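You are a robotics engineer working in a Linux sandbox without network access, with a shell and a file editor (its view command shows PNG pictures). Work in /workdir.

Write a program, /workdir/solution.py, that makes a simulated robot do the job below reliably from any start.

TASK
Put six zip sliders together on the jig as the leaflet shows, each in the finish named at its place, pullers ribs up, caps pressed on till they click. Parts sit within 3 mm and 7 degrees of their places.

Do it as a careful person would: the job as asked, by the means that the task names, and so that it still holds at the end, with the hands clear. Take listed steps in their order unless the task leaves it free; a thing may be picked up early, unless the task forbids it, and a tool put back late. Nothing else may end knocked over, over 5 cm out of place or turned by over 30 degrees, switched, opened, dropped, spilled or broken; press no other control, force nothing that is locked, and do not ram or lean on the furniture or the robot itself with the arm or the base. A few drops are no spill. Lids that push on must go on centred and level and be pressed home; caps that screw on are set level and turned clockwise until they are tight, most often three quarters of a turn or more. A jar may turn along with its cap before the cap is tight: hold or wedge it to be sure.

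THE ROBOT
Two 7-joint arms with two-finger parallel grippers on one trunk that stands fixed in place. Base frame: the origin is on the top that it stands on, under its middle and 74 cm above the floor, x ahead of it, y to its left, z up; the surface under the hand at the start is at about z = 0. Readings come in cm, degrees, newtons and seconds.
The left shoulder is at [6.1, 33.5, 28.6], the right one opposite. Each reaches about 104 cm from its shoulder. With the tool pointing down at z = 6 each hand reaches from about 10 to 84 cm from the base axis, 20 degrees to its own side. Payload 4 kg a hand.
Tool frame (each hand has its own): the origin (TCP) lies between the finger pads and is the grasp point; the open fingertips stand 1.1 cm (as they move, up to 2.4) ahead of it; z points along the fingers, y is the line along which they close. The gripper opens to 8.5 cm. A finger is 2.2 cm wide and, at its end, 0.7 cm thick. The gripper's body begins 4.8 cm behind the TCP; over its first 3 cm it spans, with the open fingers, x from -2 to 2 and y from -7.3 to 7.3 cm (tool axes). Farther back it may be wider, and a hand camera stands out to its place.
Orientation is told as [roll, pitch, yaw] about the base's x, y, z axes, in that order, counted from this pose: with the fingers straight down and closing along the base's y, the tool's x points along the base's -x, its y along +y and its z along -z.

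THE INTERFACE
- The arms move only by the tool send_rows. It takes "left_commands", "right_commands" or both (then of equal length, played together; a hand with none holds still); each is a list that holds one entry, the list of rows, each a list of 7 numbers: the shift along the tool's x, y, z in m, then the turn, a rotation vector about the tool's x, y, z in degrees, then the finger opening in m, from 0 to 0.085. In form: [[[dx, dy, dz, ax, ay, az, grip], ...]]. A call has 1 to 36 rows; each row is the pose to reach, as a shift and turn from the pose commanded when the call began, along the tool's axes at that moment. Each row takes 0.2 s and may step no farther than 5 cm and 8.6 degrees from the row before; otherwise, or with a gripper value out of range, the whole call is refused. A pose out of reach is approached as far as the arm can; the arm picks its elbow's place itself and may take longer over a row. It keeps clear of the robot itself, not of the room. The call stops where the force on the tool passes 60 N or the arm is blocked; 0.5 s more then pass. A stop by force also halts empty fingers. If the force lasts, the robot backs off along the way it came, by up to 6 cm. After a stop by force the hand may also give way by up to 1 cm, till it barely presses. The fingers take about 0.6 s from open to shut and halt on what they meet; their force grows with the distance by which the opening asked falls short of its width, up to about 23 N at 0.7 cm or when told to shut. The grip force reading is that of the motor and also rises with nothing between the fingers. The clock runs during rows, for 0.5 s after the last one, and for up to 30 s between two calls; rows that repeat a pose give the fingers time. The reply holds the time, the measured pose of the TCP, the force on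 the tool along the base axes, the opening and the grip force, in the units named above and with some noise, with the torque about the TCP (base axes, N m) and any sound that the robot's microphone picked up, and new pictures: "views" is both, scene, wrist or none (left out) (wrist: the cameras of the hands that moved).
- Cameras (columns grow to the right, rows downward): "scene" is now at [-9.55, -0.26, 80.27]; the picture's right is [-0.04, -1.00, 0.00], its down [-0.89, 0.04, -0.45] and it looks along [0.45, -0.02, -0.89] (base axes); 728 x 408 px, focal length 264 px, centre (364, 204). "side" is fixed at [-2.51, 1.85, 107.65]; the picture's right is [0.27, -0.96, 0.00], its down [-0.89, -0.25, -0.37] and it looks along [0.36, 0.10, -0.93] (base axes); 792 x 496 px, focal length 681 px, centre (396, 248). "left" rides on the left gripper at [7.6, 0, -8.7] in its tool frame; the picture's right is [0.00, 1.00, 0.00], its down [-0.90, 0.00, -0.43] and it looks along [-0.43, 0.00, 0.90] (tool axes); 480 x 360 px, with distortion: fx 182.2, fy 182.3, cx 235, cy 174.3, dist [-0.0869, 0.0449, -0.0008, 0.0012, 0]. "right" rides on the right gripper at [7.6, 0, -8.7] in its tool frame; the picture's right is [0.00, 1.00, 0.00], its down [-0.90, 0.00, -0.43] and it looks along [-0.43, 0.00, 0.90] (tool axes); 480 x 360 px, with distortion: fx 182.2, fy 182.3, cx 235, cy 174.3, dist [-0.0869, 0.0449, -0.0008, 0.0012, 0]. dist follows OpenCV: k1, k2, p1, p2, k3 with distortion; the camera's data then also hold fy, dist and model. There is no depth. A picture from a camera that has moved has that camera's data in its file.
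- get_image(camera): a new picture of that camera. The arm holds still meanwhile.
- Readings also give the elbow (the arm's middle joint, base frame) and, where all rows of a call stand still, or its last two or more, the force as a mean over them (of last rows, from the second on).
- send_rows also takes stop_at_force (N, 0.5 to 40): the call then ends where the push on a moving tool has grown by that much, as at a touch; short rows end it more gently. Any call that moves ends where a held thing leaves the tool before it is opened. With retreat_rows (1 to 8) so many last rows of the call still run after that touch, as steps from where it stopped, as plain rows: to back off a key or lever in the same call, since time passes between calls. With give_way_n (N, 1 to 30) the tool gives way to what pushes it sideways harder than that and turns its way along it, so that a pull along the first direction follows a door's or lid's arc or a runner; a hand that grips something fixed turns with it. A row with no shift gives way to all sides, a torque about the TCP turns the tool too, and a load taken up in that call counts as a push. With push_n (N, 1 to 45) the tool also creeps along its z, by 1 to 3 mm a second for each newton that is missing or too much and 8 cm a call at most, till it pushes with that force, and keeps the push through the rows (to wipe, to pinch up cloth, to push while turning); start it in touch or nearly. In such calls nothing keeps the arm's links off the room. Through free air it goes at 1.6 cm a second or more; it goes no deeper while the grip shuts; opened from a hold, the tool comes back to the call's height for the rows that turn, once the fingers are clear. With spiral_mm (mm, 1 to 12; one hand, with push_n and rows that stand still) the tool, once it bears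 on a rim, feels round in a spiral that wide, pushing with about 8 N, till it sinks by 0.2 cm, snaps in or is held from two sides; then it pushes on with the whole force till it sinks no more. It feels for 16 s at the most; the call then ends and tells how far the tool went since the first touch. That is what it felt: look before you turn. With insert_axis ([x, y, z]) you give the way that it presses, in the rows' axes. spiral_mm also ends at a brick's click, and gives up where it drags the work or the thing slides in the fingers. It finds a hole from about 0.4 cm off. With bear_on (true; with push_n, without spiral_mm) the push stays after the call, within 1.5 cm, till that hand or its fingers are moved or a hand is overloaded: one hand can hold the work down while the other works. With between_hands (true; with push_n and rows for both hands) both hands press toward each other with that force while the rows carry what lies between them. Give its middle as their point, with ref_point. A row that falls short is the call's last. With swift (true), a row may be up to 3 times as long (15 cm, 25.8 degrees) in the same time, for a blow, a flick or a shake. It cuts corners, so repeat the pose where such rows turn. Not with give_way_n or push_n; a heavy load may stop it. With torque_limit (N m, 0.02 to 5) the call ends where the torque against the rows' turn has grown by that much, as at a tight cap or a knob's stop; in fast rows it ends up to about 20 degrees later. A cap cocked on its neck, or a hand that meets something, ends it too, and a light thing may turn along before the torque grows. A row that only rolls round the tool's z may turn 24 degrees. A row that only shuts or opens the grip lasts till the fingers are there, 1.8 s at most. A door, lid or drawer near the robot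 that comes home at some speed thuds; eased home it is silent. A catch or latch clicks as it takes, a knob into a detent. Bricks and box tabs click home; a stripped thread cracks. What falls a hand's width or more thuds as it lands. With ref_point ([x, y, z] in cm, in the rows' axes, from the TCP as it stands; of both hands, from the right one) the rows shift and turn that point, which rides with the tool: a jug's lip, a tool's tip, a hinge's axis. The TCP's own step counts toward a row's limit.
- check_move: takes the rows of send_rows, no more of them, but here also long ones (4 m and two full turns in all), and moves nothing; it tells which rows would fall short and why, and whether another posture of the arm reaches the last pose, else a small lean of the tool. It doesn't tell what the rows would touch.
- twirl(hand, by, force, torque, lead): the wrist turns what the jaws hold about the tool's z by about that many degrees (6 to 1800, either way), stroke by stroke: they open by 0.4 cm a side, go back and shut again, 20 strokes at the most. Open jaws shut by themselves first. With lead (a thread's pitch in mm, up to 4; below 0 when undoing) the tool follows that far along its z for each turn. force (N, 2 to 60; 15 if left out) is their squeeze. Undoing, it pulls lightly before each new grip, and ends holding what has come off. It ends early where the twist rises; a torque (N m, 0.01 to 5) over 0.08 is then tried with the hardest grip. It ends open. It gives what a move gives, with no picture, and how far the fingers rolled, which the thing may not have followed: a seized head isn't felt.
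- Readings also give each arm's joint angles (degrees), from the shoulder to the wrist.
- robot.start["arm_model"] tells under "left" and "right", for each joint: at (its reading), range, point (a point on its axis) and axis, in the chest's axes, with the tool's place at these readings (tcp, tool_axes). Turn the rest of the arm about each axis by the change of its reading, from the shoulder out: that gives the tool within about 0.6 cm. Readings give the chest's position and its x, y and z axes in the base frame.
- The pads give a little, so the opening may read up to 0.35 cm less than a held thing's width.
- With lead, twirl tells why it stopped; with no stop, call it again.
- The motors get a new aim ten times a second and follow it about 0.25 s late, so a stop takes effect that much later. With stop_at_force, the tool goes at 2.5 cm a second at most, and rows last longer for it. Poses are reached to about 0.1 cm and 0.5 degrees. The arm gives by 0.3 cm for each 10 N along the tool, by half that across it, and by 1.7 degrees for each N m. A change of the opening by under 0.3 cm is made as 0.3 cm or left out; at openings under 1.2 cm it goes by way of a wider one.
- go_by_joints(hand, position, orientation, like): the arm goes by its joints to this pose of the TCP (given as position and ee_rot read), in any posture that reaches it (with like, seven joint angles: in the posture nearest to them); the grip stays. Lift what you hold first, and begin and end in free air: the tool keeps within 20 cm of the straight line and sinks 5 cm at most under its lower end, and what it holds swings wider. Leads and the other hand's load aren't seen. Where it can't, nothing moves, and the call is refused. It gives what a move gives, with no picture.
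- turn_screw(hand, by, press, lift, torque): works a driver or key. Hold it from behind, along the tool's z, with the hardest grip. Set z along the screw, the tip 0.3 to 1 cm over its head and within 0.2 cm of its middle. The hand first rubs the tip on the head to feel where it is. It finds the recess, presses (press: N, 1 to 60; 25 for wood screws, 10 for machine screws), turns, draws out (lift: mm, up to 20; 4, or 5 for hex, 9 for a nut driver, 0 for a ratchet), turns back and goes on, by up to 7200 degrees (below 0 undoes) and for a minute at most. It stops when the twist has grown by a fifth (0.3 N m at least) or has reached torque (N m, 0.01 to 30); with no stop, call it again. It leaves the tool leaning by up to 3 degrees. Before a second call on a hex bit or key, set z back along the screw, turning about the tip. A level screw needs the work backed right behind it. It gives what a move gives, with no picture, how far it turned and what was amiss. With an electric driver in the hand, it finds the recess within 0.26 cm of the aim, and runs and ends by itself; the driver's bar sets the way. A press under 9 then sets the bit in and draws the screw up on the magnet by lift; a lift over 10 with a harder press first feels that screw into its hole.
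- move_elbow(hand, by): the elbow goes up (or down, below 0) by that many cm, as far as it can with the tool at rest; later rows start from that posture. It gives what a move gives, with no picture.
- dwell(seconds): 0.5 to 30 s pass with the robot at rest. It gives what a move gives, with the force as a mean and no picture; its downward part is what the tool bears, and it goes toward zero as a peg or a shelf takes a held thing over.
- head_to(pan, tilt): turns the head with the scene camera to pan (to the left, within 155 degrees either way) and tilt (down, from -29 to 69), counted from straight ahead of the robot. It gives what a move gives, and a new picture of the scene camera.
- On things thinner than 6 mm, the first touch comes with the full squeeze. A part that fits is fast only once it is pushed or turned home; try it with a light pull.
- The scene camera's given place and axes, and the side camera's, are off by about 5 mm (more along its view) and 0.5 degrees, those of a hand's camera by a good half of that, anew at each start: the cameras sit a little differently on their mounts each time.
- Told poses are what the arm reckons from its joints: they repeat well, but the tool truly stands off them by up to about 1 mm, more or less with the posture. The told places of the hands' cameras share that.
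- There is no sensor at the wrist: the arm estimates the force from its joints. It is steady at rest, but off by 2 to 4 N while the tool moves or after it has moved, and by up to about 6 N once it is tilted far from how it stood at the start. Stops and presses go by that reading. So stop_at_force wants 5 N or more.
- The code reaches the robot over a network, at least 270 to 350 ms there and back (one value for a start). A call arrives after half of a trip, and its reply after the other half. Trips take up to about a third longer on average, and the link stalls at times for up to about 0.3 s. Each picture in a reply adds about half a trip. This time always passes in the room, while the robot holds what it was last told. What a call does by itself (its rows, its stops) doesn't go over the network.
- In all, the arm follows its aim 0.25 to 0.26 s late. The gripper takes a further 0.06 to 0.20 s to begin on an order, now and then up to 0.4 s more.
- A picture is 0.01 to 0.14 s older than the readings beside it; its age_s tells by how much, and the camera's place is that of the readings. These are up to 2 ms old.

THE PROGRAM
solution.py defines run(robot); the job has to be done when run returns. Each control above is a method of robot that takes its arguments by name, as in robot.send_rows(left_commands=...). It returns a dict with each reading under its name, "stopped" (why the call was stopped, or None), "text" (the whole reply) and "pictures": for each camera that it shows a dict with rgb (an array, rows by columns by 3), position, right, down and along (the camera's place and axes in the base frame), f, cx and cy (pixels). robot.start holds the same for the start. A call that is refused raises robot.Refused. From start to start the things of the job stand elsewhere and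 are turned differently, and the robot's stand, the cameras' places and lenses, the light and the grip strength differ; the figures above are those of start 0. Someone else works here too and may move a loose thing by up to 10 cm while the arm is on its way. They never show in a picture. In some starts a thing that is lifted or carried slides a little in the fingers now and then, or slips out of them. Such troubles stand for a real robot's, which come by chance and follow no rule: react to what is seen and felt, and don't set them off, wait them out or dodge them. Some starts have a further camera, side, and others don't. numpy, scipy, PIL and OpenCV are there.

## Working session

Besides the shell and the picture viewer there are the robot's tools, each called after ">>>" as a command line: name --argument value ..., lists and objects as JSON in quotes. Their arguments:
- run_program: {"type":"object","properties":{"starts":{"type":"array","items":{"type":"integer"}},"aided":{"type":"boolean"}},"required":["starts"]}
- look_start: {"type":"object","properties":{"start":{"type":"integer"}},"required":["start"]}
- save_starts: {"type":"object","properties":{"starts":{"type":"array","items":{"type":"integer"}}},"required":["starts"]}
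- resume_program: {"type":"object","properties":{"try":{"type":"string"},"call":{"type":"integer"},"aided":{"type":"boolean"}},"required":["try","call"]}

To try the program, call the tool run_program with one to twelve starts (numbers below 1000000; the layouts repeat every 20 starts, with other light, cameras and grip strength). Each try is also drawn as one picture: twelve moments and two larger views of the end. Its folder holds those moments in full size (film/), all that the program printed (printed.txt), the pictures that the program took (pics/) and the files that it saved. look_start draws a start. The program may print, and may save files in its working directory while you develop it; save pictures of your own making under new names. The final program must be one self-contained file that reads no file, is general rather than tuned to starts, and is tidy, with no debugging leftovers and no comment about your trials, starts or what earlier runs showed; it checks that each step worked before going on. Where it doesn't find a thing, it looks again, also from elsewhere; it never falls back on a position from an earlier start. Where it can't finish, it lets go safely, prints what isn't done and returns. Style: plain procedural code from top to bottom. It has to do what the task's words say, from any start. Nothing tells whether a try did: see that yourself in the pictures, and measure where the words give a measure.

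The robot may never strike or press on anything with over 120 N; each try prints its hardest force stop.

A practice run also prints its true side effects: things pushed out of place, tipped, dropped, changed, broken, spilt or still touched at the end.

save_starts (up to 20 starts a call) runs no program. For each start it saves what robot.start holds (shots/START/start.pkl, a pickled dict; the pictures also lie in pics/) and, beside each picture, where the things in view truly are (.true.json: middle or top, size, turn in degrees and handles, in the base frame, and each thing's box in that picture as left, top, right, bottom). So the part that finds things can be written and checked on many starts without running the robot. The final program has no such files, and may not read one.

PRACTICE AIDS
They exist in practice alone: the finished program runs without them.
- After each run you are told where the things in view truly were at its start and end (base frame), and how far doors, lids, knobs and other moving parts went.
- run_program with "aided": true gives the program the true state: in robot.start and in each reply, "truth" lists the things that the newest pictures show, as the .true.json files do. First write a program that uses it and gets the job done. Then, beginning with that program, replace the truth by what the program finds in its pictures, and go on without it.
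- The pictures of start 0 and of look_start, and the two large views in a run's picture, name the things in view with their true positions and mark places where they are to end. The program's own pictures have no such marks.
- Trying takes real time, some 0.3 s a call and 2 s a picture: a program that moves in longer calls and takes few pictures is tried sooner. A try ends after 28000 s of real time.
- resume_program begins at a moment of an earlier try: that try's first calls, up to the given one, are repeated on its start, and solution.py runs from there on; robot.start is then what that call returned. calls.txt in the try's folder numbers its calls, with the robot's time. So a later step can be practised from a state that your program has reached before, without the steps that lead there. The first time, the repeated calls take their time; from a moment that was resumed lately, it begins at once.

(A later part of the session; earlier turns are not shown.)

```bash
cd /workdir && cat src/e_move.py src/f_stock.py
```

```text
# ---------------------------------------------------------------- moving the arms

CLEAR_HEIGHT = 5.2
PLAIN_POSTURE = [-19, 17, 0, 105, 0, 58, 0]
HAND_BALLS = np.array([(0, 0, z, 4.6) for z in (-9.5, -14, -19, -25, -31)] + [(7.6, 0, -9.5, 2.8), (6, 0, -13.5, 2.8)]
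                      + [(x, side * y, z, radius) for side in (-1, 1)
                         for x, y, z, radius in ((0, 1.5, 0, 1.6), (0, 4.2, -2, 1.6), (0, 5.2, -5.5, 2.1), (4, 2, -17.5, 4))])


def hand_at(position, yaw, pitch=0.0):
    """A tool pose: fingers down, turned by yaw, with the camera's side raised by pitch."""
    return frame(position, turn(z=yaw) @ turn(y=pitch) @ DOWN)


def tool_pose(job, hand):
    axes = Rotation.from_euler("xyz", job.now[hand + "_ee_rot"], degrees=True).as_matrix() @ DOWN
    return frame(job.now[hand + "_position"], axes)


def yaw_and_lean(pose):
    axis = np.cross([0, 0, -1], pose[:3, 2])
    lean = unit(axis) * angle_between(pose[:3, 2], (0, 0, -1))
    return heading((turn(*-lean) @ pose[:3, :3] @ DOWN)[:, 0]), lean


def wrist_rolls(job, hand, poses):
    """How far the wrist is rolled from the middle of its range at each pose."""
    x, z = poses[:, :3, 0], poses[:, :3, 2]
    out = poses[:, :3, 3] - 31 * z - job.shoulder[hand]
    return wrap(heading((x + z * x[:, 2:] / (1 - z[:, 2:])).T) - heading(out.T))


def room(job, hand, poses):
    """Least clearance at each pose: from the robot's columns, the leaflet, the ends of the arm's reach,
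    and the postures with the upper arm upright, in which the shoulder's joints wind up."""
    centres, radii = apply_all(poses, HAND_BALLS[:, :3]), HAND_BALLS[:, 3]
    wrist = (poses[:, :3, 3] - 31 * poses[:, :3, 2] - job.shoulder[hand]).T
    reach, outward = np.linalg.norm(wrist, axis=0), np.sign(job.shoulder[hand][1]) * poses[:, 1, 3]
    upright = np.hypot(np.hypot(*wrist[:2]) - 6.5, wrist[2] - 41.6) - 31.4
    gaps = [reach - 25.0, 71.5 - reach, upright, 30 + outward, 57 - outward]
    for (x, y, _), radius in [(shoulder, 5.5) for shoulder in job.shoulder.values()] + [((0, 0, 0), 8.0)]:
        gaps.append((np.hypot(centres[..., 0] - x, centres[..., 1] - y) - radii - radius).min(1))
    if job.leaflet is not None:
        x, y, z = np.moveaxis(undo(job.leaflet, centres), -1, 0)
        gaps.append((np.maximum.reduce([0.858 * (19.1 - x) + 0.513 * (z + 1.2), np.abs(y) - 22, z - 26]) - radii).min(1))
        gaps.append((26 - x).min(1))
    return np.min(gaps, axis=0)


def strain(job, hand, poses):
    """How awkward each pose is for an arm: about 0 if easy, over 100 if it can't be done."""
    rolls, gaps = np.abs(wrist_rolls(job, hand, poses)), room(job, hand, poses)
    leans = np.degrees(np.arccos(np.clip(-poses[:, 2, 2], -1, 1)))
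    return (leans / 12 + (rolls / 100) ** 3 + np.maximum(2.5 - gaps, 0)
            + 100 * (gaps < 0.5) + 100 * (rolls > 140))


def path(job, hand, goals, step=4.5):
    """Poses, one for each row, through the goals; the hand turns the way that its wrist has room for."""
    at, joints = job.aim[hand], job.now[hand + "_joint angles"]
    felt = job.roll_sign[hand] * (joints[4] + joints[6])
    roll = felt + wrap(wrist_rolls(job, hand, at[None])[0] - felt)
    poses = []
    for goal in goals:
        (yaw, lean), (goal_yaw, goal_lean) = yaw_and_lean(at), yaw_and_lean(goal)
        by, goal_roll = wrap(goal_yaw - yaw), wrist_rolls(job, hand, goal[None])[0]
        if abs(by) > 30:
            by = goal_roll - roll + wrap(by - goal_roll + roll)
        roll += by + wrap(goal_roll - roll - by)
        shift = goal[:3, 3] - at[:3, 3]
        count = math.ceil(max(np.linalg.norm(shift) / step, (abs(by) + np.linalg.norm(goal_lean - lean)) / 7.5) - 1e-3)
        for share in np.linspace(0, 1, max(count, 1) + 1)[1:]:
            axes = turn(*(lean + share * (goal_lean - lean))) @ turn(z=yaw + share * by) @ DOWN
            poses.append(frame(at[:3, 3] + share * shift, axes))
        at = goal
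    return poses


def move(job, hand, goals=(), opening=None, hold=0, step=4.5, touching=False, **options):
    """Takes a hand through the goals; gives False if it was stopped on the way.

    A hand that ends up touching nothing is then taken to be where it reads, which corrects its next move.
    """
    if opening is not None:
        job.opening[hand] = opening
    poses = path(job, hand, goals, step) or [job.aim[hand]]
    poses += poses[-1:] * hold
    while poses:
        now, poses = poses[:22], poses[22:]
        rows = [[*pose[:3, 3] / 100, *Rotation.from_matrix(pose[:3, :3]).as_rotvec(degrees=True), job.opening[hand] / 100]
                for pose in np.linalg.inv(job.aim[hand]) @ np.array(now)]
        extras = {name: value for name, value in options.items() if name != "views" or not poses}
        job.now = job.robot.send_rows(**{hand + "_commands": [np.array(rows).tolist()]}, **extras)
        log_call(job, hand, now[-1])  #dev
        job.clicks += "snap" in job.now["text"]
        short = np.abs(tool_pose(job, hand) - now[-1])
        stopped = bool(job.now["stopped"]) or ("out of reach" in job.now["text"] and (short[:3, 3].max() > 0.4 or short[:3, :3].max() > 0.05))
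        job.aim[hand] = now[-1] if (poses or touching) and not stopped else tool_pose(job, hand)
        if stopped:
            return False
    return True


def raised(job, hand, pose):
    """The pose, lifted if need be till the fingers and what they hold pass over everything on the table."""
    points = box_corners((-1.1, 1.1), (-2.5, 2.5), [2.4])
    if job.held is not None:
        points = np.vstack([points, apply(np.linalg.inv(job.held.grip), SHAPES[job.held.kind].points)])
    return shifted(pose, z=max(0.0, CLEAR_HEIGHT - apply(pose, points)[:, 2].min()))


def route(job, hand, goal):
    """Goals that lead up, across and down to a pose, round the robot's columns and the leaflet."""
    first, last = raised(job, hand, job.aim[hand]), raised(job, hand, goal)
    side = np.sign(job.shoulder[hand][1])
    stops = [(x, side * y, z) for z in (8, 16) for x, y in ((36, 26), (34, 12), (30, 0), (40, 38), (28, 12))]
    ways = [[]] + [[frame(stop, end[:3, :3])] for stop in stops for end in (last, first)]
    ways += [[frame(stop, first[:3, :3]), frame(stop, last[:3, :3])] for stop in stops]
    need, gaps = min(0.8, *room(job, hand, np.array([first, last]))) - 0.05, []
    for way in ways:
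        gaps.append(room(job, hand, np.array([first] + path(job, hand, [first, *way, last]))).min())
        if gaps[-1] > need:
            break
    return [first, *ways[np.argmax(gaps)], last, goal]


def wound_up(job, hand):
    joints = job.now[hand + "_joint angles"]
    return joints[1] < 0 or abs(joints[2]) > 55


def park(job, hand):
    """Takes a hand out of the other's way, and its arm to a plain posture."""
    side = np.sign(job.shoulder[hand][1])
    place, yaw = (42, side * 45, 22), wrap(180 + side * 20)

    def away():
        return np.linalg.norm(job.aim[hand][:3, 3] - place) > 3

    for _ in range(2):
        if away():
            move(job, hand, route(job, hand, hand_at(place, yaw)))
    if away():
        move(job, hand, [shifted(job.aim[hand], z=8)])
    if away() or wound_up(job, hand):
        print("  by joints", hand, job.now[hand + "_joint angles"])  #dev
        with suppress(job.robot.Refused):
            job.now = job.robot.go_by_joints(hand=hand, position=list(map(float, place)), orientation=[0, 0, float(yaw)], like=PLAIN_POSTURE)
            log_call(job, hand, hand_at(place, yaw))  #dev
            job.aim[hand] = tool_pose(job, hand)


def travel(job, hand, goal, opening=None, **options):
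    """Takes a hand to a pose in free air, with the other one out of its way."""
    park(job, HANDS[hand == "left"])
    clear = raised(job, hand, job.aim[hand])
    if clear[2, 3] > job.aim[hand][2, 3] + 1.0 and (opening not in (None, job.opening[hand]) or wound_up(job, hand)):
        move(job, hand, [clear])
    if wound_up(job, hand):
        print("  elbow", hand, job.now[hand + "_joint angles"])  #dev
        with suppress(job.robot.Refused):
            job.now = job.robot.move_elbow(hand=hand, by=25)
            log_call(job, hand, job.aim[hand])  #dev
        print("  elbow now", job.now[hand + "_joint angles"])  #dev
    if wound_up(job, hand) and job.held is None:
        park(job, hand)
    return move(job, hand, route(job, hand, goal), opening, **options)


def width(job, hand):
    return job.now[hand + "_grip_width"]


def photograph(job, hand, goal=None, opening=None):
    """A view from a pose of the hand, or from where it is."""
    if goal is None or not travel(job, hand, goal, opening, hold=3, views="wrist"):
        move(job, hand, hold=2, views="wrist")
    log_picture(job, hand)  #dev
    return make_view(job.now["pictures"][hand], tool_pose(job, hand), job.mount[hand], width(job, hand))


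def lookouts(job, hand, point, height):
    """Three poses from which the camera sees a point from three sides, and how awkward they are."""
    out = point - job.shoulder[hand]
    across, sets = unit(np.cross((0, 0, 1), out)), []
    for lean, yaw in product((0, 12, 24, 36), range(0, 360, 20)):
        axes = turn(*(across * lean)) @ turn(z=yaw) @ DOWN
        eyes = point + height * np.array([(0.07, -0.33, 1), (0.07, 0.33, 1), (-0.44, 0, 1)]) @ turn(z=yaw).T
        sets.append([raised(job, hand, frame(eye - axes @ CAMERA_AT, axes)) for eye in eyes])
    poses, lens = np.array(sets).reshape(-1, 4, 4), job.lens[hand]
    around = apply_all(np.linalg.inv(poses), point + box_corners((-1.7, 0, 1.7), (-1.7, 0, 1.7), [0]))
    costs = strain(job, hand, poses) + 12 * (sample(lens.free, project(lens, around)) < 0.9).mean(1)
    costs += 0.004 * np.abs(wrist_rolls(job, hand, poses) - wrist_rolls(job, hand, job.aim[hand][None]))
    costs = costs.reshape(-1, 3).mean(1)
    return sets[costs.argmin()], costs.min()


def survey_poses(job, hand):
    side = np.sign(job.shoulder[hand][1])
    stations = ((39, 41, 21, 0), (31, 39, 11, 80), (29, 15, 14, 50), (18, 9, 11, 30), (42, 21, 19, -10))
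    return [hand_at((x, side * y, z), 180 + side * yaw) for x, y, z, yaw in stations]


def survey(job):
    """Views of the whole table."""
    return [photograph(job, hand, pose, 8.5) for hand in HANDS for pose in survey_poses(job, hand)]


def follow_jig(job, views, point):
    """Checks in close views of a point on the jig that it stands where it did, and finds it anew if not."""
    found = fit_jig(job.jig, views)
    print("  jig share", np.round(found.shares, 2)) if np.mean(found.shares) < 0.55 else None  #dev
    pose = found.pose if np.mean(found.shares) > 0.42 else find_jig(survey(job))
    if pose is not None and (apart(apply(pose, undo(job.jig, point)), point) > 0.4 or angle_between(pose[:3, 0], job.jig[:3, 0]) > 2):
        note_jig(job, pose)


def look_at(job, point, hand=None, height=14.5):
    """Three views of a point, by the given hand or else the one that does it best; fewer if there is no room for them."""
    point = np.array([point[0], point[1], job.rest[cells_of(job, np.array(point))] + 0.8])
    x, y, _ = undo(job.jig, point)
    hand = hand or HANDS[int(y < -15.5 * (x > 7))]
    choices = [(*lookouts(job, side, point, above), side, above) for side in HANDS for above in {height, 14.5}]
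    poses, _, hand, _ = min(choices, key=lambda choice: choice[1] + 4 * (choice[2] != hand) + 6 * (choice[3] != height))
    poses = [pose for pose in poses if room(job, hand, pose[None])[0] > 0.2]
    job.look = SimpleNamespace(hand=hand, views=[photograph(job, hand, pose, 8.5) for pose in poses])
    if poses and -8 < x < 5 and abs(y) < 18:
        follow_jig(job, job.look.views, point)
    return job.look.views


# ---------------------------------------------------------------- keeping track of the parts

def missing(job):
    """The kinds and finishes of which too few parts are known."""
    finishes = [place.finish for place in job.places]
    return {(kind, finish) for kind in KINDS for finish in finishes
            if sum(part.kind == kind and part.finish == finish for part in job.parts) < finishes.count(finish)}


def from_known_parts(job, spot):
    return min([apart(apply(part.pose, SHAPES[part.kind].points).T, spot).min() for part in job.parts], default=9.0)


def add_part(job, found, hand):
    """Notes a part that was found, unless it is a doubtful one that has proved false before."""
    if not overlaps(job, found, None) and (found.trust > 1.15 or all(apart(middle_of(found), spot) > 0.8 for spot in job.false)):
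        job.parts.append(SimpleNamespace(kind=found.kind, finish=found.finish, pose=found.pose, flat=found.flat, trust=found.trust,
                                         hand=hand, seated=False, confirmed=False, regrip=False, failures=0, misses=0))


def examine(job, spots, margin, looks):
    """Looks closely at spots that lie a margin off the known parts, till no part is missing; gives the doubtful finds."""
    def open_question(spot):
        return missing(job) and from_known_parts(job, spot) >= margin and job.now["time"] < TIME_ALLOWED

    doubts = []
    for _ in range(looks):
        spots = list(filter(open_question, spots))
        if not spots:
            break
        views = look_at(job, spots[0])
        for spot in filter(open_question, [spot for spot in spots if apart(spot, spots[0]) < 4.5]):
            kinds = [kind for kind in KINDS if any(kind == other for other, _ in missing(job))
                     and (kind != "puller" or margin < 0.5 or abs(undo(job.jig, spot)[1]) < 18)]
            found = identify(job, spot, views, kinds)
            if found and found.trust < 1.6 and apart(middle_of(found), spot) > 0.8:
                found = max(found, identify(job, middle_of(found), views, kinds) or found, key=lambda found: found.score)
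            log_found(job, "examine", spot, found)  #dev
            job.examined.append(spot)
            if found and found.trust >= 1:
                add_part(job, found, job.look.hand)
            elif found:
                doubts.append(found)
        spots = [spot for spot in spots if apart(spot, spots[0]) >= 4.5]
    return doubts


def take_stock(job, views, doubts=()):
    """Looks for the missing parts: at the plainest spots in these views, then at faint ones and on the jig, where they
    don't stand out. Each round prefers spots that weren't examined yet, and takes more doubtful finds as its last resort."""
    spots = find_spots(job, views)
    plain = sorted((spot for strength, spot in spots if strength > 0.012), key=lambda spot: -spot[1])
    doubts = [*doubts, *examine(job, plain, 0.9, 30)]
    if job.rounds:
        spots += [(0.006, spot) for spot in apply(job.jig, box_corners((-8, -2.5, 0.3, 3.1), np.arange(-16.8, 16.9, 2.8), [0]))]
    spots.sort(key=lambda spot: -spot[0] * 0.3 ** sum(apart(spot[1], other) < 1 for other in job.examined))
    doubts += examine(job, [spot for _, spot in spots], 0.35, 12 if job.rounds else 6)
    for found in sorted(doubts, key=lambda found: -found.trust):
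        if (found.kind, found.finish) in missing(job) and found.trust > 0.85 - 0.1 * job.rounds:
            add_part(job, found, None)
    job.rounds += 1


def lose(job, part, spot):
    """Gives up a part's known pose and looks for it: around a spot, then everywhere."""
    job.parts = [other for other in job.parts if other is not part]
    print("lost", part.finish, part.kind, np.round(spot, 1).tolist())  #dev
    if not missing(job):
        return
    spots = [(strength * (1.2 - apart(near, spot) / 13), near) for strength, near in find_spots(job, look_at(job, spot, height=22))]
    doubts = examine(job, [near for strength, near in sorted(spots, key=lambda pair: -pair[0]) if strength > 0.005], 0.45, 3)
    doubts += examine(job, [spot + (x, y, 0) for x, y in [(0, 0), *2.6 * COMPASS]], 0.0, 1)
    if missing(job):
        take_stock(job, survey(job), doubts)


def update(job, part, found):
    part.finish, part.pose, part.flat, part.trust = found.finish, found.pose, found.flat, found.trust
    part.hand, job.fresh = job.look.hand, part


def look_again(job, part, hand=None, views=None):
    """Measures afresh how a loose part lies; gives False if it isn't there any more."""
    views = views or look_at(job, middle_of(part), hand)
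    found = identify(job, middle_of(part), views, [part.kind], part)
    log_found(job, "again", middle_of(part), found)  #dev
    if not found or (found.finish != part.finish and found.trust < 1.3):
        lose(job, part, middle_of(part))
        return False
    update(job, part, found)
    return True
```

```bash
cd /workdir && cat src/g_plan.py
```

```text
# ---------------------------------------------------------------- choosing grips

FACES = {"body": [(1, 1.72, box_corners(np.linspace(0.4, 1.65, 6), [0], np.linspace(0.05, 1.05, 6))),
                  (0, 3.4, box_corners([0], np.linspace(-0.65, 0.65, 6), np.linspace(0.05, 1.05, 6)))],
         "cap": [(1, 0.88, box_corners(np.linspace(-0.95, 0.95, 8), [0], np.linspace(0.1, 0.7, 5))),
                 (0, 2.06, box_corners([0], np.linspace(-0.36, 0.36, 5), np.linspace(0.1, 0.7, 5)))],
         "puller": []}
BODY_BULGE = box_corners((-1.2, -0.8, -0.4, 0.0, 0.2), [0], (0.1, 0.5, 1.0))
TIPPING = {"body": 48, "puller": 40, "cap": 30}


def finger_points(opening, held_width):
    """Points on the hand's lower side, as the fingers go from an opening to a width."""
    points = []
    for gap in np.linspace(held_width + 0.35, opening, 3):
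        points.append(box_corners(np.linspace(-1.1, 1.1, 8), gap / 2 + np.array([0.02, 0.4, 0.8]), [tip_depth(gap)]))
    tip, half = tip_depth(opening), opening / 2
    points += [box_corners((-1.1, 1.1), (half, half + 0.8), tip - np.array([0.4, 0.8, 1.3, 2.0, 3.0])),
               box_corners((-0.8, 0, 0.8), [half + 1.1], [tip - 0.7]), box_corners((-0.9, 0, 0.9), [half + 1.7], [tip - 2.0]),
               box_corners((-1.6, 0, 1.6), [half + 3.4], [tip - 3.5]), box_corners((-2.1, 2.1), (1, 3, 5, 7.4), [-4.8]),
               box_corners((-4.0, 4.0), (1, 3), (-7.0, -9.5)), box_corners([9.5], [2.0], (-7.5, -10.0))]
    points = np.vstack(points)
    return np.vstack([points, points * (1, -1, 1)])


def obstacles(job, but):
    """Height maps of all but one part: with a tight margin round each thing, and with a wide one."""
    height = height_map(job, [part for part in job.parts if part is not but])
    return [cv2.dilate(height, cv2.getStructuringElement(cv2.MORPH_ELLIPSE, (size, size))) for size in (3, 9)]


def headroom(job, height, poses, points):
    points = apply_all(poses, points)
    return (points[..., 2] - height[cells_of(job, points)]).min(1)


def on_pad_corner(point, yaw, pitch, held_width):
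    """The tool pose that puts the lower corner of the pads at a point."""
    axes = hand_at((0, 0, 0), yaw, pitch)[:3, :3]
    return frame(point - axes @ (math.copysign(1.1, -pitch), 0, tip_depth(held_width)), axes)


def grip_of(grip, held_width, cost, least=None, fits=False):
    """A tool pose in a part's frame, with the width that it spans and the least that the fingers may shut to."""
    return SimpleNamespace(grip=grip, width=held_width, cost=cost, least=least or held_width - 0.4, fits=fits)


def fitting_grips(kind):
    """Grips that leave room to fit a part on the jig."""
    if kind == "body":
        return [grip_of(hand_at((1.5, 0, 2.58), yaw), 1.72, 0.0, fits=True) for yaw in (180, 0)]
    if kind == "cap":
        return [grip_of(hand_at((0, 0, 2.61), yaw), 0.88, 0.0, fits=True) for yaw in (180, 0)]
    return [grip_of(hand_at((0, 0, 0.12 + tip_depth(1.7)), yaw), 1.7, 12.0, fits=True) for yaw in (180, 0)] + [
        grip_of(on_pad_corner(np.array([x, 0, -depth]), yaw, pitch, 1.7), 1.7, cost + 0.85 - x, fits=True)
        for yaw, pitch in ((180, -15), (0, 15)) for x in (0.85, 0.3) for depth, cost in ((0.35, 0.0), (0.2, 2.0), (0.0, 4.0))]


def carrying_grips(part):
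    """Grips across a part's flat faces, at any pitch."""
    grips = []
    for (axis, held_width, face), sign in product(FACES[part.kind], (1, -1)):
        closing, up = sign * np.eye(3)[axis], part.pose[2, :3]
        if abs(closing @ up) > 0.7:
            continue
        down = unit(closing * (closing @ up) - up)
        for pitch in range(-40, 41, 10):
            ahead = turn(*(closing * pitch)) @ down
            axes = np.column_stack([np.cross(closing, ahead), closing, ahead])
            for shift, depth in product(np.arange(-1.2, 1.3, 0.3), np.arange(-0.1, 0.8, 0.15)):
                grip = frame(face.mean(0) + axes @ (shift, 0, depth - tip_depth(held_width)), axes)
                covered = [(np.abs(x) < 1.05) & (z < tip_depth(held_width) - 0.05)
                           for x, _, z in (undo(grip, face).T, undo(grip, BODY_BULGE).T)]
                if covered[0].mean() > 0.45 and not (part.kind == "body" and axis == 1 and covered[1].any()):
                    grips.append(grip_of(grip, held_width, 7 * (1 - covered[0].mean()) + 0.4 * abs(shift) + 0.5 * (axis == 0)))
    return grips


def loose_grips(part):
    """Grips from any side on whatever of a part stands out; it turns in the fingers as they shut."""
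    shape, grips = SHAPES[part.kind], []
    for yaw, (pitch, roll) in product(range(0, 360, 15), ((0, 0), (20, 0), (-20, 0), (35, 0), (0, 17), (0, -17))):
        axes = part.pose[:3, :3].T @ hand_at((0, 0, 0), yaw, pitch)[:3, :3] @ turn(x=roll)
        x, y, z = ((shape.points - shape.middle) @ axes).T
        askew = min(angle_between(np.abs(axes[:, 1]), axis) for axis in np.eye(3))
        for shift, depth in product(np.linspace(-0.7, 0.7, 5) * x.max(), (0.25, 0.45, 0.7, 1.1)):
            beside = np.abs(x - shift) < 1.1
            tip = z[beside].min() + depth
            between = beside & (z < tip)
            span = math.ceil(np.ptp(y[between]) / 0.25) * 0.25
            if between.mean() > 0.15 and 0.8 < span < 3.9:
                middle = (shift, (y[between].min() + y[between].max()) / 2, tip - tip_depth(span))
                grips.append(grip_of(frame(shape.middle + axes @ middle, axes), span, 6 + askew / 8 + abs(shift) + 2 / depth, 0.7))
    return grips


def ways_to_take(job, part, grips, maps):
    """Those of the grips that the fingers have room for, each with a pose, an opening and a cost."""
    ways = []
    for held_width in {grip.width for grip in grips}:
        group = [grip for grip in grips if grip.width == held_width]
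        aligned = part.pose @ np.array([grip.grip for grip in group])
        openings = held_width + np.array([1.6, 1.1, 0.65])
        for skew in (0,) if part.flat or group[0].least == 0.7 else (0, 12, -12, 24, -24):
            poses = aligned @ frame((0, 0, 2.0), turn(x=skew)) @ frame((0, 0, -2.0))
            failures = sum((np.abs(poses - failed) < (0.3, 0.3, 0.3, 1.2)).all((1, 2)) for failed in job.failed_grips)
            costs = []
            for opening, cost in zip(openings, (0.0, 0.7, 2.5)):
                points = finger_points(opening, held_width)
                tight, wide = (np.minimum(headroom(job, height, poses, points), headroom(job, height, poses, points - (0, 0, 1.0)))
                               for height in maps)
                costs.append(cost + 100 * (tight < 0.08) + 3.0 * (wide < 0.05) + 6 * failures + abs(skew) / 5)
            for grip, pose, options in zip(group, poses, np.transpose(costs)):
                if options.min() < 100:
                    ways.append(SimpleNamespace(**{**vars(grip), "pose": pose, "opening": openings[options.argmin()], "cost": grip.cost + options.min()}))
    return ways


def in_lane(place, part):
    """Whether a body stands before its holder, or on it, so that it can be slid home."""
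    x, y, z = undo(place.holder, part.pose[:3, 3])
    return part.flat and -7.2 < x < -1 and abs(y) < 0.8 and abs(z) < 0.3 and angle_between(part.pose[:3, 0], place.holder[:3, 0]) < 20


def way_to_set_down(job, hand, part, way, place, maps):
    """The best pose in which to let go of a part for a new grip, and its cost."""
    shape = SHAPES[part.kind]
    if part.kind == "puller":
        spots = np.vstack([apply(job.board, [(RACK_X, y, 0) for y in np.arange(-13, 13.1, 2.6)]),
                           apply(job.jig, [(-5.8, y, 0) for y in (-12, -6, 0, 6, 12)])])
    else:
        spots = apply(job.jig, [(LANE_X, y, 0) for y in np.arange(-14, 14.1, 2.8)])
    spot_costs = np.minimum(apart(spots.T, place.holder[:3, 3]) - 5.5, 20) / 6
    if part.kind == "body":
        spot_costs += 4 * (spot_costs > 0.05)
    if part.kind == "puller":
        spot_costs = 5.0 * (np.arange(len(spots)) > 10)
    for other in job.parts:
        if other is not part and not other.seated:
            spot_costs += 100 * (apart(spots.T, middle_of(other)) < 4.2)
    upright = np.degrees(np.arctan2(way.grip[2, 0], -way.grip[2, 2]))
    pitches = {float(np.clip(upright + np.clip(-upright, -by, by), -30, 65)) for by in (0, 12, 24, 36)} | {np.clip(upright, -30, 55)}
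    turns = np.array([hand_at((0, 0, 0), heading(job.jig[:, 0]) + yaw, pitch) for pitch in pitches for yaw in range(0, 360, 30)])
    poses = np.tile(turns, (len(spots), 1, 1))
    body = undo(way.grip, shape.points[::4])
    poses[:, :3, 3] = np.repeat(spots, len(turns), axis=0) - apply_all(poses, undo(way.grip, shape.middle)[None])[:, 0]
    gaps = headroom(job, job.ground, poses, body)
    lifts = np.maximum(0.04 - gaps, 0.08 - headroom(job, maps[1], poses, finger_points(way.width + 1.0, way.width)))
    if part.kind == "puller":
        lifts = np.where(lifts + gaps < 0.5, 0.04 - gaps, lifts)
    poses[:, 2, 3] += lifts
    lying = poses @ np.linalg.inv(way.grip)
    tilts = np.degrees(np.arccos(np.clip(lying[:, 2, 2], -1, 1)))
    yaws = wrap(heading(lying[:, :3, 0].T) - heading(job.jig[:, 0]))
    yaws = np.abs(wrap(2 * yaws) / 2 if part.kind == "cap" else yaws)
    costs = (np.repeat(spot_costs, len(turns)) + strain(job, hand, poses) + 6 * (lifts + gaps) + tilts / 10 + 14 * (tilts > TIPPING[part.kind])
             + 10 * np.abs(lying[:, 2, 0]) * (tilts > TIPPING[part.kind]) + yaws / 45 + 3 * (yaws > 10) + 100 * (headroom(job, maps[0], poses, body) < -0.1))
    return poses[costs.argmin()], costs.min()


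def best_way(job, part, place, ways, maps):
    """The cheapest of these ways to take a part, with the hand for it and any stop at which to set the part down."""
    best = None
    for hand in HANDS if ways else ():
        poses = np.array([way.pose for way in ways])
        costs = np.maximum(strain(job, hand, poses), strain(job, hand, poses @ frame((0, 0, -3.5))))
        costs += [way.cost + 1.0 * (hand != part.hand) for way in ways]
        for index in np.argsort(costs + [6 * (not way.fits) for way in ways])[:150]:
            way, cost = ways[index], costs[index]
            if cost > (100 if best is None else best.cost - 6 * (not way.fits)):
                continue
            stop, onward = None, 100
            if way.fits:
                onward = strain(job, hand, (seat_of(place, part.kind) @ way.grip)[None])[0]
            if onward >= 100:
                stop, onward = way_to_set_down(job, hand, part, way, place, maps)
                onward += 6
            if cost + onward < (100 if best is None else best.cost):
                best = SimpleNamespace(**{**vars(way), "hand": hand, "stop": stop, "cost": cost + onward})
    return best


def plan_grip(job, part, place, may_fit=True):
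    """The best way to take a part: to fit it at its place at once, or else to set it down for a better grip."""
    maps = obstacles(job, part)
    ways = ways_to_take(job, part, fitting_grips(part.kind) + carrying_grips(part), maps)
    if part.kind == "body":
        on_tongue = undo(place.holder, part.pose[:3, 3])[0] > -4.1
        may_fit &= in_lane(place, part) and (on_tongue or not part.regrip)
    else:
        may_fit &= (part.flat or part.kind == "puller") and not part.regrip
    for way in ways:
        way.fits &= may_fit
    plan = best_way(job, part, place, ways, maps)
    if plan is None or plan.cost > 35 or part.misses > 1:
        plan = best_way(job, part, place, ways + ways_to_take(job, part, loose_grips(part), maps), maps)
    return plan
```

```bash
cd /workdir && cat src/h_work.py src/z_run.py
```

```text
# ---------------------------------------------------------------- taking, carrying and setting down

CARRY_GAP, CARRY_HEIGHT = 1.1, 3.15
PECKS = ((0, 0), (0.2, 0), (-0.2, 0), (0, 0.15), (0, -0.15), (0.42, 0), (-0.42, 0))


def holds(job, plan):
    return plan.least < width(job, plan.hand) < plan.width + 0.35


def held_pose(job, hand):
    return tool_pose(job, hand) @ np.linalg.inv(job.held.grip)


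def lower(job, hand, goal, force=10):
    """Brings a hand the last stretch to a pose, with a halt on the way that corrects its aim."""
    return (move(job, hand, [goal @ frame((0, 0, -0.9))], hold=1, stop_at_force=force)
            and move(job, hand, [goal], hold=1, step=0.5, stop_at_force=force))


def let_go(job, hand, opening):
    """Opens the fingers and draws them away."""
    if job.held is not None:
        job.held.pose = held_pose(job, hand)
    move(job, hand, opening=opening, hold=3, touching=True)
    job.held = None
    move(job, hand, [job.aim[hand] @ frame((0, 0, -2.5))], step=1.0)


def take(job, part, plan):
    """Shuts a hand on a part, after a last look at it; gives False if it doesn't hold it."""
    hand, shape, middle, job.fresh = plan.hand, SHAPES[part.kind], middle_of(part), None
    view = photograph(job, hand, plan.pose @ frame((0, 0, -3.5)), plan.opening)
    check = fit(shape, part.pose, [view], (0.3, 0.3, 0.02, 0.001, 0.001, 5), cover(job, middle, part))
    moved = np.abs(apply(check.pose, shape.points) - apply(part.pose, shape.points)).max()
    print("  check", round(moved, 2), np.round(check.shares, 2))  #dev
    if (moved > 0.3 or check.shares[0] < 0.37) and not part.confirmed:
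        part.confirmed = look_again(job, part, hand) and apart(middle_of(part), middle) < 0.3
        return False
    part.confirmed = False
    if lower(job, hand, plan.pose):
        if part.kind == "puller" and plan.grip[2, 3] > tip_depth(plan.width) and plan.grip[2, 2] < -0.999:
            move(job, hand, [shifted(plan.pose, z=-0.45)], step=0.2, touching=True)
        move(job, hand, opening=0.0, hold=4, touching=True)
        x, _, z = undo(plan.pose, tool_pose(job, hand)[:3, 3])
        part.grip = plan.grip @ frame((x, 0, z))
        log_state(job, hand, "shut", part)  #dev
        if holds(job, plan):
            job.held = part
            return True
    part.failures, part.misses = part.failures + 1, part.misses + 1
    job.failed_grips.append(plan.pose)
    let_go(job, hand, plan.opening)
    look_again(job, part, hand)
    return False


def ways_across(job, start, end):
    """Lists of stops between two points: first those that keep off the holders and are short."""
    (_, first, _), (_, last, _) = undo(job.jig, [start, end])
    stops = [(LANE_X, last), (LANE_X, first), (RACK_X, last)] + [(x, y) for x in (LANE_X, 9.0) for y in (-19.5, 19.5)]
    stops = [apply(job.jig, (x, y, start[2] - PLATE_TOP)) for x, y in stops]

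    def cost(way):
        corners = [start, *way, (end[0], end[1], start[2])]
        x, y, _ = undo(job.jig, np.vstack([along_line(np.array(a), np.array(b), 0.5) for a, b in zip(corners, corners[1:])])).T
        return len(x) + 10 * ((x > -4.6) & (x < 8) & (np.abs(y) < 17)).sum()

    return sorted((way for count in range(4) for way in permutations(stops, count)), key=cost)


def skim(job, plan, goal):
    """Poses that take the held part to above a goal, low and over level ground, where a slip does least harm."""
    hand, part, at = plan.hand, job.held, job.aim[plan.hand]
    middle = undo(part.grip, SHAPES[part.kind].middle)
    start, end = apply(at, middle), apply(goal, middle)
    points = np.vstack([undo(part.grip, SHAPES[part.kind].points[::3]), finger_points(plan.width + 0.35, plan.width)])
    height = np.maximum(cv2.dilate(obstacles(job, part)[1], np.ones((5, 5))) + CARRY_GAP, CARRY_HEIGHT)
    need = min(0.8, *room(job, hand, np.array([at, goal]))) - 0.3
    for way in ways_across(job, start, end)[:25]:
        for turning_leg in np.argsort(-np.linalg.norm(np.diff([start, *way, end], axis=0), axis=1)):
            axes = [(at if leg < turning_leg else goal)[:3, :3] for leg in range(len(way))]
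            poses = np.array([at] + path(job, hand, [frame(stop - turned @ middle, turned) for stop, turned in zip(way, axes)] + [goal], 1.8))
            poses[:, 2, 3] = ndimage.maximum_filter1d(poses[:, 2, 3] - headroom(job, height, poses, points), 5)
            if room(job, hand, poses).min() > need:
                return [poses[0], *poses, poses[-1]]
    return route(job, hand, goal)[:-1]


def still_held(job, plan, way=()):
    """Whether the hand still holds its part; if not, the part is looked for, a little way back along the hand's path."""
    part, at = job.held, tool_pose(job, plan.hand)
    if holds(job, plan):
        return True
    if len(way):
        at = way[max(np.argmin([np.linalg.norm(pose - at) for pose in way]) - 2, 0)]
    let_go(job, plan.hand, plan.opening)
    lose(job, part, apply(at, undo(part.grip, SHAPES[part.kind].middle)))
    return False


def put_down(job, plan, pose):
    """Lowers the held part the last stretch to a pose of the hand, lets go and looks at how it lies."""
    part = job.held
    move(job, plan.hand, [pose], hold=1, step=0.5, stop_at_force=8)
    log_state(job, plan.hand, "put down", part)  #dev
    let_go(job, plan.hand, plan.width + 1.0)
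    part.regrip = False
    look_again(job, part, plan.hand)


def carry(job, plan, goal):
    """Carries the held part to a pose of the hand; gives False if it was lost on the way, or had to be put back."""
    hand, way = plan.hand, []
    arrived = move(job, hand, [shifted(job.aim[hand], z=0.8)], step=0.4, touching=True, stop_at_force=14)
    if arrived and holds(job, plan):
        way = skim(job, plan, goal) + [goal]
        arrived = move(job, hand, way, hold=1)
        if not arrived and holds(job, plan):
            travel(job, hand, shifted(plan.pose, z=0.9))
    if not still_held(job, plan, way):
        return False
    if not arrived:
        job.held.failures += 1
        job.failed_grips.append(plan.pose)
        put_down(job, plan, plan.pose)
    return arrived


# ---------------------------------------------------------------- assembling

def off_seat(place, part):
    """How far a part is from its seat: along the holder, across it, upward, and in degrees."""
    seat = seat_of(place, part.kind)
    ends = np.array([(0.0, 0, 0)] if part.kind == "cap" else [(-1.5, 0, 0), (1.5, 0, 0)])
    x, y, z = np.abs(undo(seat, apply(part.pose, SHAPES[part.kind].middle + ends)) - SHAPES[part.kind].middle - ends).max(0)
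    turned = angle_between(part.pose[:3, 0], seat[:3, 0])
    return np.array([x, y, z, max(min(turned, 180 - turned) if part.kind == "cap" else turned, angle_between(part.pose[:3, 2], seat[:3, 2]))])


def sits_well(place, part, leeway=0.0):
    """Whether a body or a puller lies at its seat, truly enough for the next part to go on."""
    limits = np.array((0.17, 0.17, 0.1, 4) if part.kind == "body" else (0.15, 0.14, 0.28, 4.2))
    return (off_seat(place, part) < limits + min(leeway + 0.03 * part.failures, 0.11)).all()


def seat_part(job, place, part):
    part.seated, place.parts[part.kind] = True, part
    note_supports(job)


def unseat_part(job, place, kind):
    part = place.parts.pop(kind)
    part.seated, part.failures = False, part.failures + 1
    note_supports(job)


def measure_place(job, place):
    """Measures a holder and the parts on it in the latest views; a part that has left its seat counts as loose again."""
    views, offset = job.look.views, float(np.clip(place.y, HOLDER_YS[-2], HOLDER_YS[1]))
    found = fit(HOLDERS, job.jig @ frame((0, offset, 0)), views, (0.3, 0.3, 0.001, 0.001, 0.001, 0.001), cover(job, place.holder[:3, 3]))
    place.holder, place.hand = found.pose @ frame((0, place.y - offset, 0)), job.look.hand
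    print("  holder", np.round(undo(job.jig, place.holder[:3, 3]) - (0, place.y, 0), 2), np.round(found.shares, 2))  #dev
    well = True
    for kind, part in list(place.parts.items()):
        if well:
            found = fit_at_seat(job, place, kind, views, part)
            part.pose = found.pose
            well = np.mean(found.shares) > 0.3 and sits_well(place, part, 0.05)
        if not well:
            unseat_part(job, place, kind)
    return well


def slide_body(job, part, plan, place):
    """Slides the held body along the plate onto its holder's tongue, up to the stop."""
    hand, way = plan.hand, place.holder[:3, 0]
    home = seat_of(place, "body") @ part.grip
    home[2, 3] = job.aim[hand][2, 3] - 0.08
    left = (home[:3, 3] - job.aim[hand][:3, 3]) @ way
    move(job, hand, [shifted(home, *(-way * left))], hold=1, step=0.4, touching=True)
    log_state(job, hand, "lined up", part)  #dev
    move(job, hand, [shifted(home, *(way * 0.22))], hold=2, step=0.4, touching=True, stop_at_force=16)
    short = (home[:3, 3] - tool_pose(job, hand)[:3, 3]) @ way
    log_state(job, hand, "slid short %.2f" % short, part)  #dev
    back = left - short if short > 0.5 else 0.0
    move(job, hand, [shifted(tool_pose(job, hand), *(-way * back))], hold=1, step=0.4, touching=True)
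    let_go(job, hand, 3.0)
    return True


def lay_puller(job, part, plan, place):
    """Lays the held puller with its crossbar between the body's lugs and its tail in the holder's cradle."""
    hand, seat, shape = plan.hand, seat_of(place, "puller"), SHAPES["puller"]
    if not carry(job, plan, shifted(seat, z=1.3) @ part.grip):
        return False
    view = photograph(job, hand)
    if not still_held(job, plan):
        return False
    pose = held_pose(job, hand)
    fits = [fit(shape, pose @ frame((x, 0, 0)), [view], (0.3, 0.02, 0.03, 0.001, 4, 0.3), nothing) for x in (0, 0.35, -0.35)]
    found = max(fits, key=lambda found: found.score)
    log_hand(job, hand, part, pose, found)  #dev
    slid = undo(pose, apply(found.pose, shape.middle))[0]
    if found.shares[0] > 0.5 and abs(slid) > 0.18:
        part.grip = frame((-slid, 0, 0)) @ part.grip
    goal = shifted(seat @ part.grip, z=0.04)
    move(job, hand, [shifted(goal, z=0.7)], hold=1, step=0.5)
    move(job, hand, [goal], hold=1, step=0.3, touching=True, stop_at_force=8)
    log_state(job, hand, "laid", part)  #dev
    let_go(job, hand, 2.8)
    return True


def set_cap(job, part, plan, place):
    """Sets the held cap over the body's lugs, feeling about till it sinks over them; else stands it before the holder."""
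    hand, seat = plan.hand, seat_of(place, "cap")
    before = seat @ frame((LANE_X - SEAT["cap"][0], 0, 0)) @ part.grip
    if not carry(job, plan, shifted(before, z=0.3)):
        return False
    move(job, hand, [shifted(before, z=1.0), shifted(seat @ part.grip, z=1.0)], step=1.0)
    for x, y in PECKS:
        goal = seat @ frame((x, y, 0)) @ part.grip
        move(job, hand, [shifted(goal, z=0.75)], hold=1)
        if not still_held(job, plan):
            return False
        move(job, hand, [shifted(goal, z=0.7)], hold=1)
        move(job, hand, [shifted(goal, z=0.05)], hold=2, step=0.2, touching=True)
        log_state(job, hand, "set %s %.2f" % ((x, y), tool_pose(job, hand)[2, 3] - goal[2, 3]), part)  #dev
        if tool_pose(job, hand)[2, 3] - goal[2, 3] < 0.475:
            move(job, hand, [shifted(tool_pose(job, hand), z=0.03)], touching=True)
            let_go(job, hand, 2.2)
            return True
        move(job, hand, [shifted(goal, z=1.0)], touching=True)
    cap_failed(job, part, place)
    move(job, hand, [shifted(before, z=1.0), shifted(before, z=-0.2)], step=1.0)
    if still_held(job, plan):
        put_down(job, plan, shifted(before, z=0.04 - SEAT["cap"][2]))
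    return False


def cap_failed(job, part, place):
    """Has the place measured anew; after every second failure its puller, which may be in the way, is laid anew too."""
    part.failures, place.hand, place.cap_failures = part.failures + 1, None, place.cap_failures + 1
    if place.cap_failures % 2 == 0:
        place.parts["puller"].regrip = True
        unseat_part(job, place, "puller")


def press_cap(job, part, place, hand, clicks):
    """Presses a cap that stands at its seat with the shut fingertips, ever harder, till one more click is heard."""
    tops = np.array([seat_of(place, "cap") @ hand_at((0, 0, 0.83 + tip_depth(0.0)), yaw) for yaw in (0, 180)])
    near = tops[:, :3, 0] @ job.aim[hand][:3, 0] > 0
    top = tops[np.argmin(strain(job, hand, tops) - 50 * near)]
    if apart(job.aim[hand][:3, 3], top[:3, 3]) > 1.5:
        travel(job, hand, shifted(top, z=2.5))
    move(job, hand, [shifted(top, z=1.5)], opening=0.0, hold=4)
    for depth in (0.3, 0.7, 0.95, 1.2, 1.5):
        moved = move(job, hand, [shifted(top, z=-depth)], hold=2, step=0.3, touching=True)
        height = tool_pose(job, hand)[2, 3] - top[2, 3]
        log_state(job, hand, "press %.2f: %.2f" % (depth, height), None)  #dev
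        if job.clicks > clicks or not moved or not -0.2 < height < 0.47:
            break
    move(job, hand, [shifted(top, z=2.5)], step=1.0)
    if abs(height) < 0.2 and (job.clicks > clicks or (depth == 1.5 and height < 0.06)):
        part.pose = seat_of(place, "cap")
        seat_part(job, place, part)
        return
    views = look_at(job, place.holder[:3, 3] + (-1, 0, 0), hand)
    found = identify(job, middle_of(part), views, ["cap"], part)
    log_found(job, "unpressed", middle_of(part), found)  #dev
    felt = height > -0.1
    if found or felt:
        update(job, part, found or fit_at_seat(job, place, "cap", views, part))
    part.regrip, part.confirmed = True, felt
    cap_failed(job, part, place)
    if not (found or felt):
        lose(job, part, middle_of(part))


def fit_on(job, part, plan, place):
    """Takes a part, fits it at its place and checks the outcome."""
    hand, clicks = plan.hand, job.clicks
    if part.kind != "body" and place.hand != hand:
        look_at(job, seat_of(place, "body")[:3, 3], hand)
    if (part.kind == "body" or place.hand != hand) and not measure_place(job, place):
        return
    if not take(job, part, plan) or not {"body": slide_body, "puller": lay_puller, "cap": set_cap}[part.kind](job, part, plan, place):
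        return
    if part.kind == "cap":
        press_cap(job, part, place, hand, clicks)
        return
    views = look_at(job, place.holder[:3, 3] + (-1, 0, 0), hand)
    found = fit_at_seat(job, place, part.kind, views, part)
    part.pose, part.flat, part.hand = found.pose, found.flat, hand
    if np.mean(found.shares) > 0.36 and measure_place(job, place) and sits_well(place, part):
        seat_part(job, place, part)
        return
    part.failures, place.hand = part.failures + 1, None
    part.regrip = part.failures % 2 == 0
    look_again(job, part, hand, views)


def on_the_plate(job, part):
    x, y, _ = undo(job.jig, middle_of(part))
    return PLATE[0] < x < PLATE[1] + 1 and abs(y) < PLATE[3]


def in_the_way(place, kind, part):
    """Whether a loose part lies where the hand and its load pass to fit a part of this kind."""
    x, y, _ = undo(place.holder, apply(part.pose, SHAPES[part.kind].points)).T
    return ((x > (-7.8 if kind == "body" else -3.4)) & (x < 4) & (np.abs(y) < (1.2 if kind == "cap" else 2.2))).any()


def work_on(job, place, kind):
    """Does the next thing that it takes to get a part of the right finish onto its place."""
    loose = [part for part in job.parts if not part.seated]
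    plans = [(plan_grip(job, part, place), part) for part in loose if part.kind == kind and part.finish == place.finish]
    if not plans:
        take_stock(job, survey(job))
        place.tries[kind] += 5
        return
    plan, part = min(plans, key=lambda pair: (pair[0].cost if pair[0] else 200) + 4 * pair[1].failures - 30 * on_the_plate(job, pair[1])
                     + apart(middle_of(pair[1]), place.holder[:3, 3]) / 8)
    blockers = [other for other in loose if other is not part and other.misses < 5 and in_the_way(place, kind, other)]
    if blockers:
        part, farthest = blockers[0], max(job.places, key=lambda other: abs(other.y - place.y))
        plan = plan_grip(job, part, farthest, may_fit=False)
    log_plan(job, part, plan, place)  #dev
    may_stay = not blockers and not part.regrip and job.fresh is part
    if may_stay and kind != "cap" and sits_well(place, part):
        seat_part(job, place, part)
    elif may_stay and kind == "cap" and (off_seat(place, part) < (0.2, 0.2, 0.7, 20)).all():
        press_cap(job, part, place, part.hand, job.clicks)
    elif part.misses > 2 and part.trust < 1.15 and not part.confirmed:
        job.false.append(middle_of(part))
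        lose(job, part, middle_of(part))
    elif plan is None:
        part.failures, part.misses = part.failures + 1, part.misses + 1
        look_again(job, part)
    elif plan.stop is not None:
        if take(job, part, plan) and carry(job, plan, shifted(plan.stop, z=0.9)):
            put_down(job, plan, plan.stop)
    elif kind == "body" and (job.fresh is not part or part.hand != plan.hand):
        look_again(job, part, plan.hand)
    else:
        fit_on(job, part, plan, place)


# ---------------------------------------------------------------- the job

MOST_TRIES = 28


def begin(robot):
    job = SimpleNamespace(robot=robot, now=robot.start, jig=None, board=None, leaflet=None, held=None, fresh=None, look=None,
                          parts=[], places=[], false=[], examined=[], failed_grips=[], rounds=0, clicks=0,
                          aim={}, opening={}, shoulder={}, roll_sign={}, mount={}, lens={})
    for hand in HANDS:
        arm = robot.start["arm_model"][hand]
        job.aim[hand], job.opening[hand] = tool_pose(job, hand), 8.5
        job.shoulder[hand] = np.add(arm["point"][1], robot.start["chest position"])
        job.roll_sign[hand] = -np.sign(np.dot(arm["axis"][6], arm["tool_axes"][2]))
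    return job


def get_bearings(job):
    """Calibrates the hands' cameras, finds the jig and reads its labels; gives the views taken, or None."""
    for hand in HANDS:
        move(job, hand, [shifted(job.aim[hand], z=3)])
        park(job, hand)
    views = []
    for hand in HANDS:
        shots = []
        for pose in survey_poses(job, hand):
            travel(job, hand, pose, hold=3)
            move(job, hand, views="wrist")
            log_picture(job, hand)  #dev
            shots.append((job.now["pictures"][hand], tool_pose(job, hand)))
        job.mount[hand] = find_mount([picture for picture, _ in shots[:4]])
        job.lens[hand] = make_view(shots[0][0], np.eye(4), job.mount[hand], 8.5)
        views += [make_view(picture, tool, job.mount[hand], 8.5) for picture, tool in shots]
    job.jig = find_jig(views)
    if job.jig is None:
        views += survey(job)
        job.jig = find_jig(views)
    if job.jig is None:
        return None
    job.board, job.leaflet = job.jig, find_leaflet(job.jig, views)
    note_supports(job)
    for ys in (HOLDER_YS[:3], HOLDER_YS[3:]):
        hand = HANDS[int(apply(job.jig, (0, ys[1], 0))[1] > 0)]
        close = [photograph(job, hand, job.jig @ hand_at((-9, ys[1] + y, 8), 180)) for y in (2.5, -2.5)]
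        job.places += [SimpleNamespace(y=y, holder=job.jig @ frame((0, y, 0)), finish=read_label(job.jig, close, y), parts={},
                                       tries=dict.fromkeys(KINDS, 0), cap_failures=0, hand=None) for y in ys]
    return views


def assemble(job):
    views = get_bearings(job)
    if views is None:
        return
    take_stock(job, views)
    log_stock(job)  #dev
    first, others = job.places[0], job.places[1:]
    steps = [(first, kind) for kind in KINDS] + [(place, kind) for kind in KINDS for place in others]
    while True:
        todo = [(place, kind) for place, kind in steps if len(place.parts) == KINDS.index(kind) and place.tries[kind] < MOST_TRIES]
        if not todo or job.now["time"] > TIME_ALLOWED:
            return
        place, kind = todo[0]
        place.tries[kind] += 1
        work_on(job, place, kind)


def withdraw(job):
    """Puts down whatever is still held, and takes both hands clear."""
    for hand in HANDS:
        if job.held is not None and job.opening[hand] == 0 and width(job, hand) > 0.2:
            move(job, hand, [shifted(job.aim[hand], z=-held_pose(job, hand)[2, 3])], step=0.5, stop_at_force=6)
            let_go(job, hand, width(job, hand) + 1.0)
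    for hand in HANDS:
        park(job, hand)


def run(robot):
    job = begin(robot)
    try:
        assemble(job)
    except robot.Refused as refusal:
        print("Stopped, as a call was refused:", refusal)
    finally:  #dev
        log_dump(job)  #dev
    withdraw(job)
    if not job.places:
        print("Not done: the jig wasn't found.")
    for number, place in enumerate(job.places, 1):
        for kind in KINDS:
            if kind not in place.parts:
                print(f"Not done: the {place.finish} {kind} at place {number} from the left.")
```

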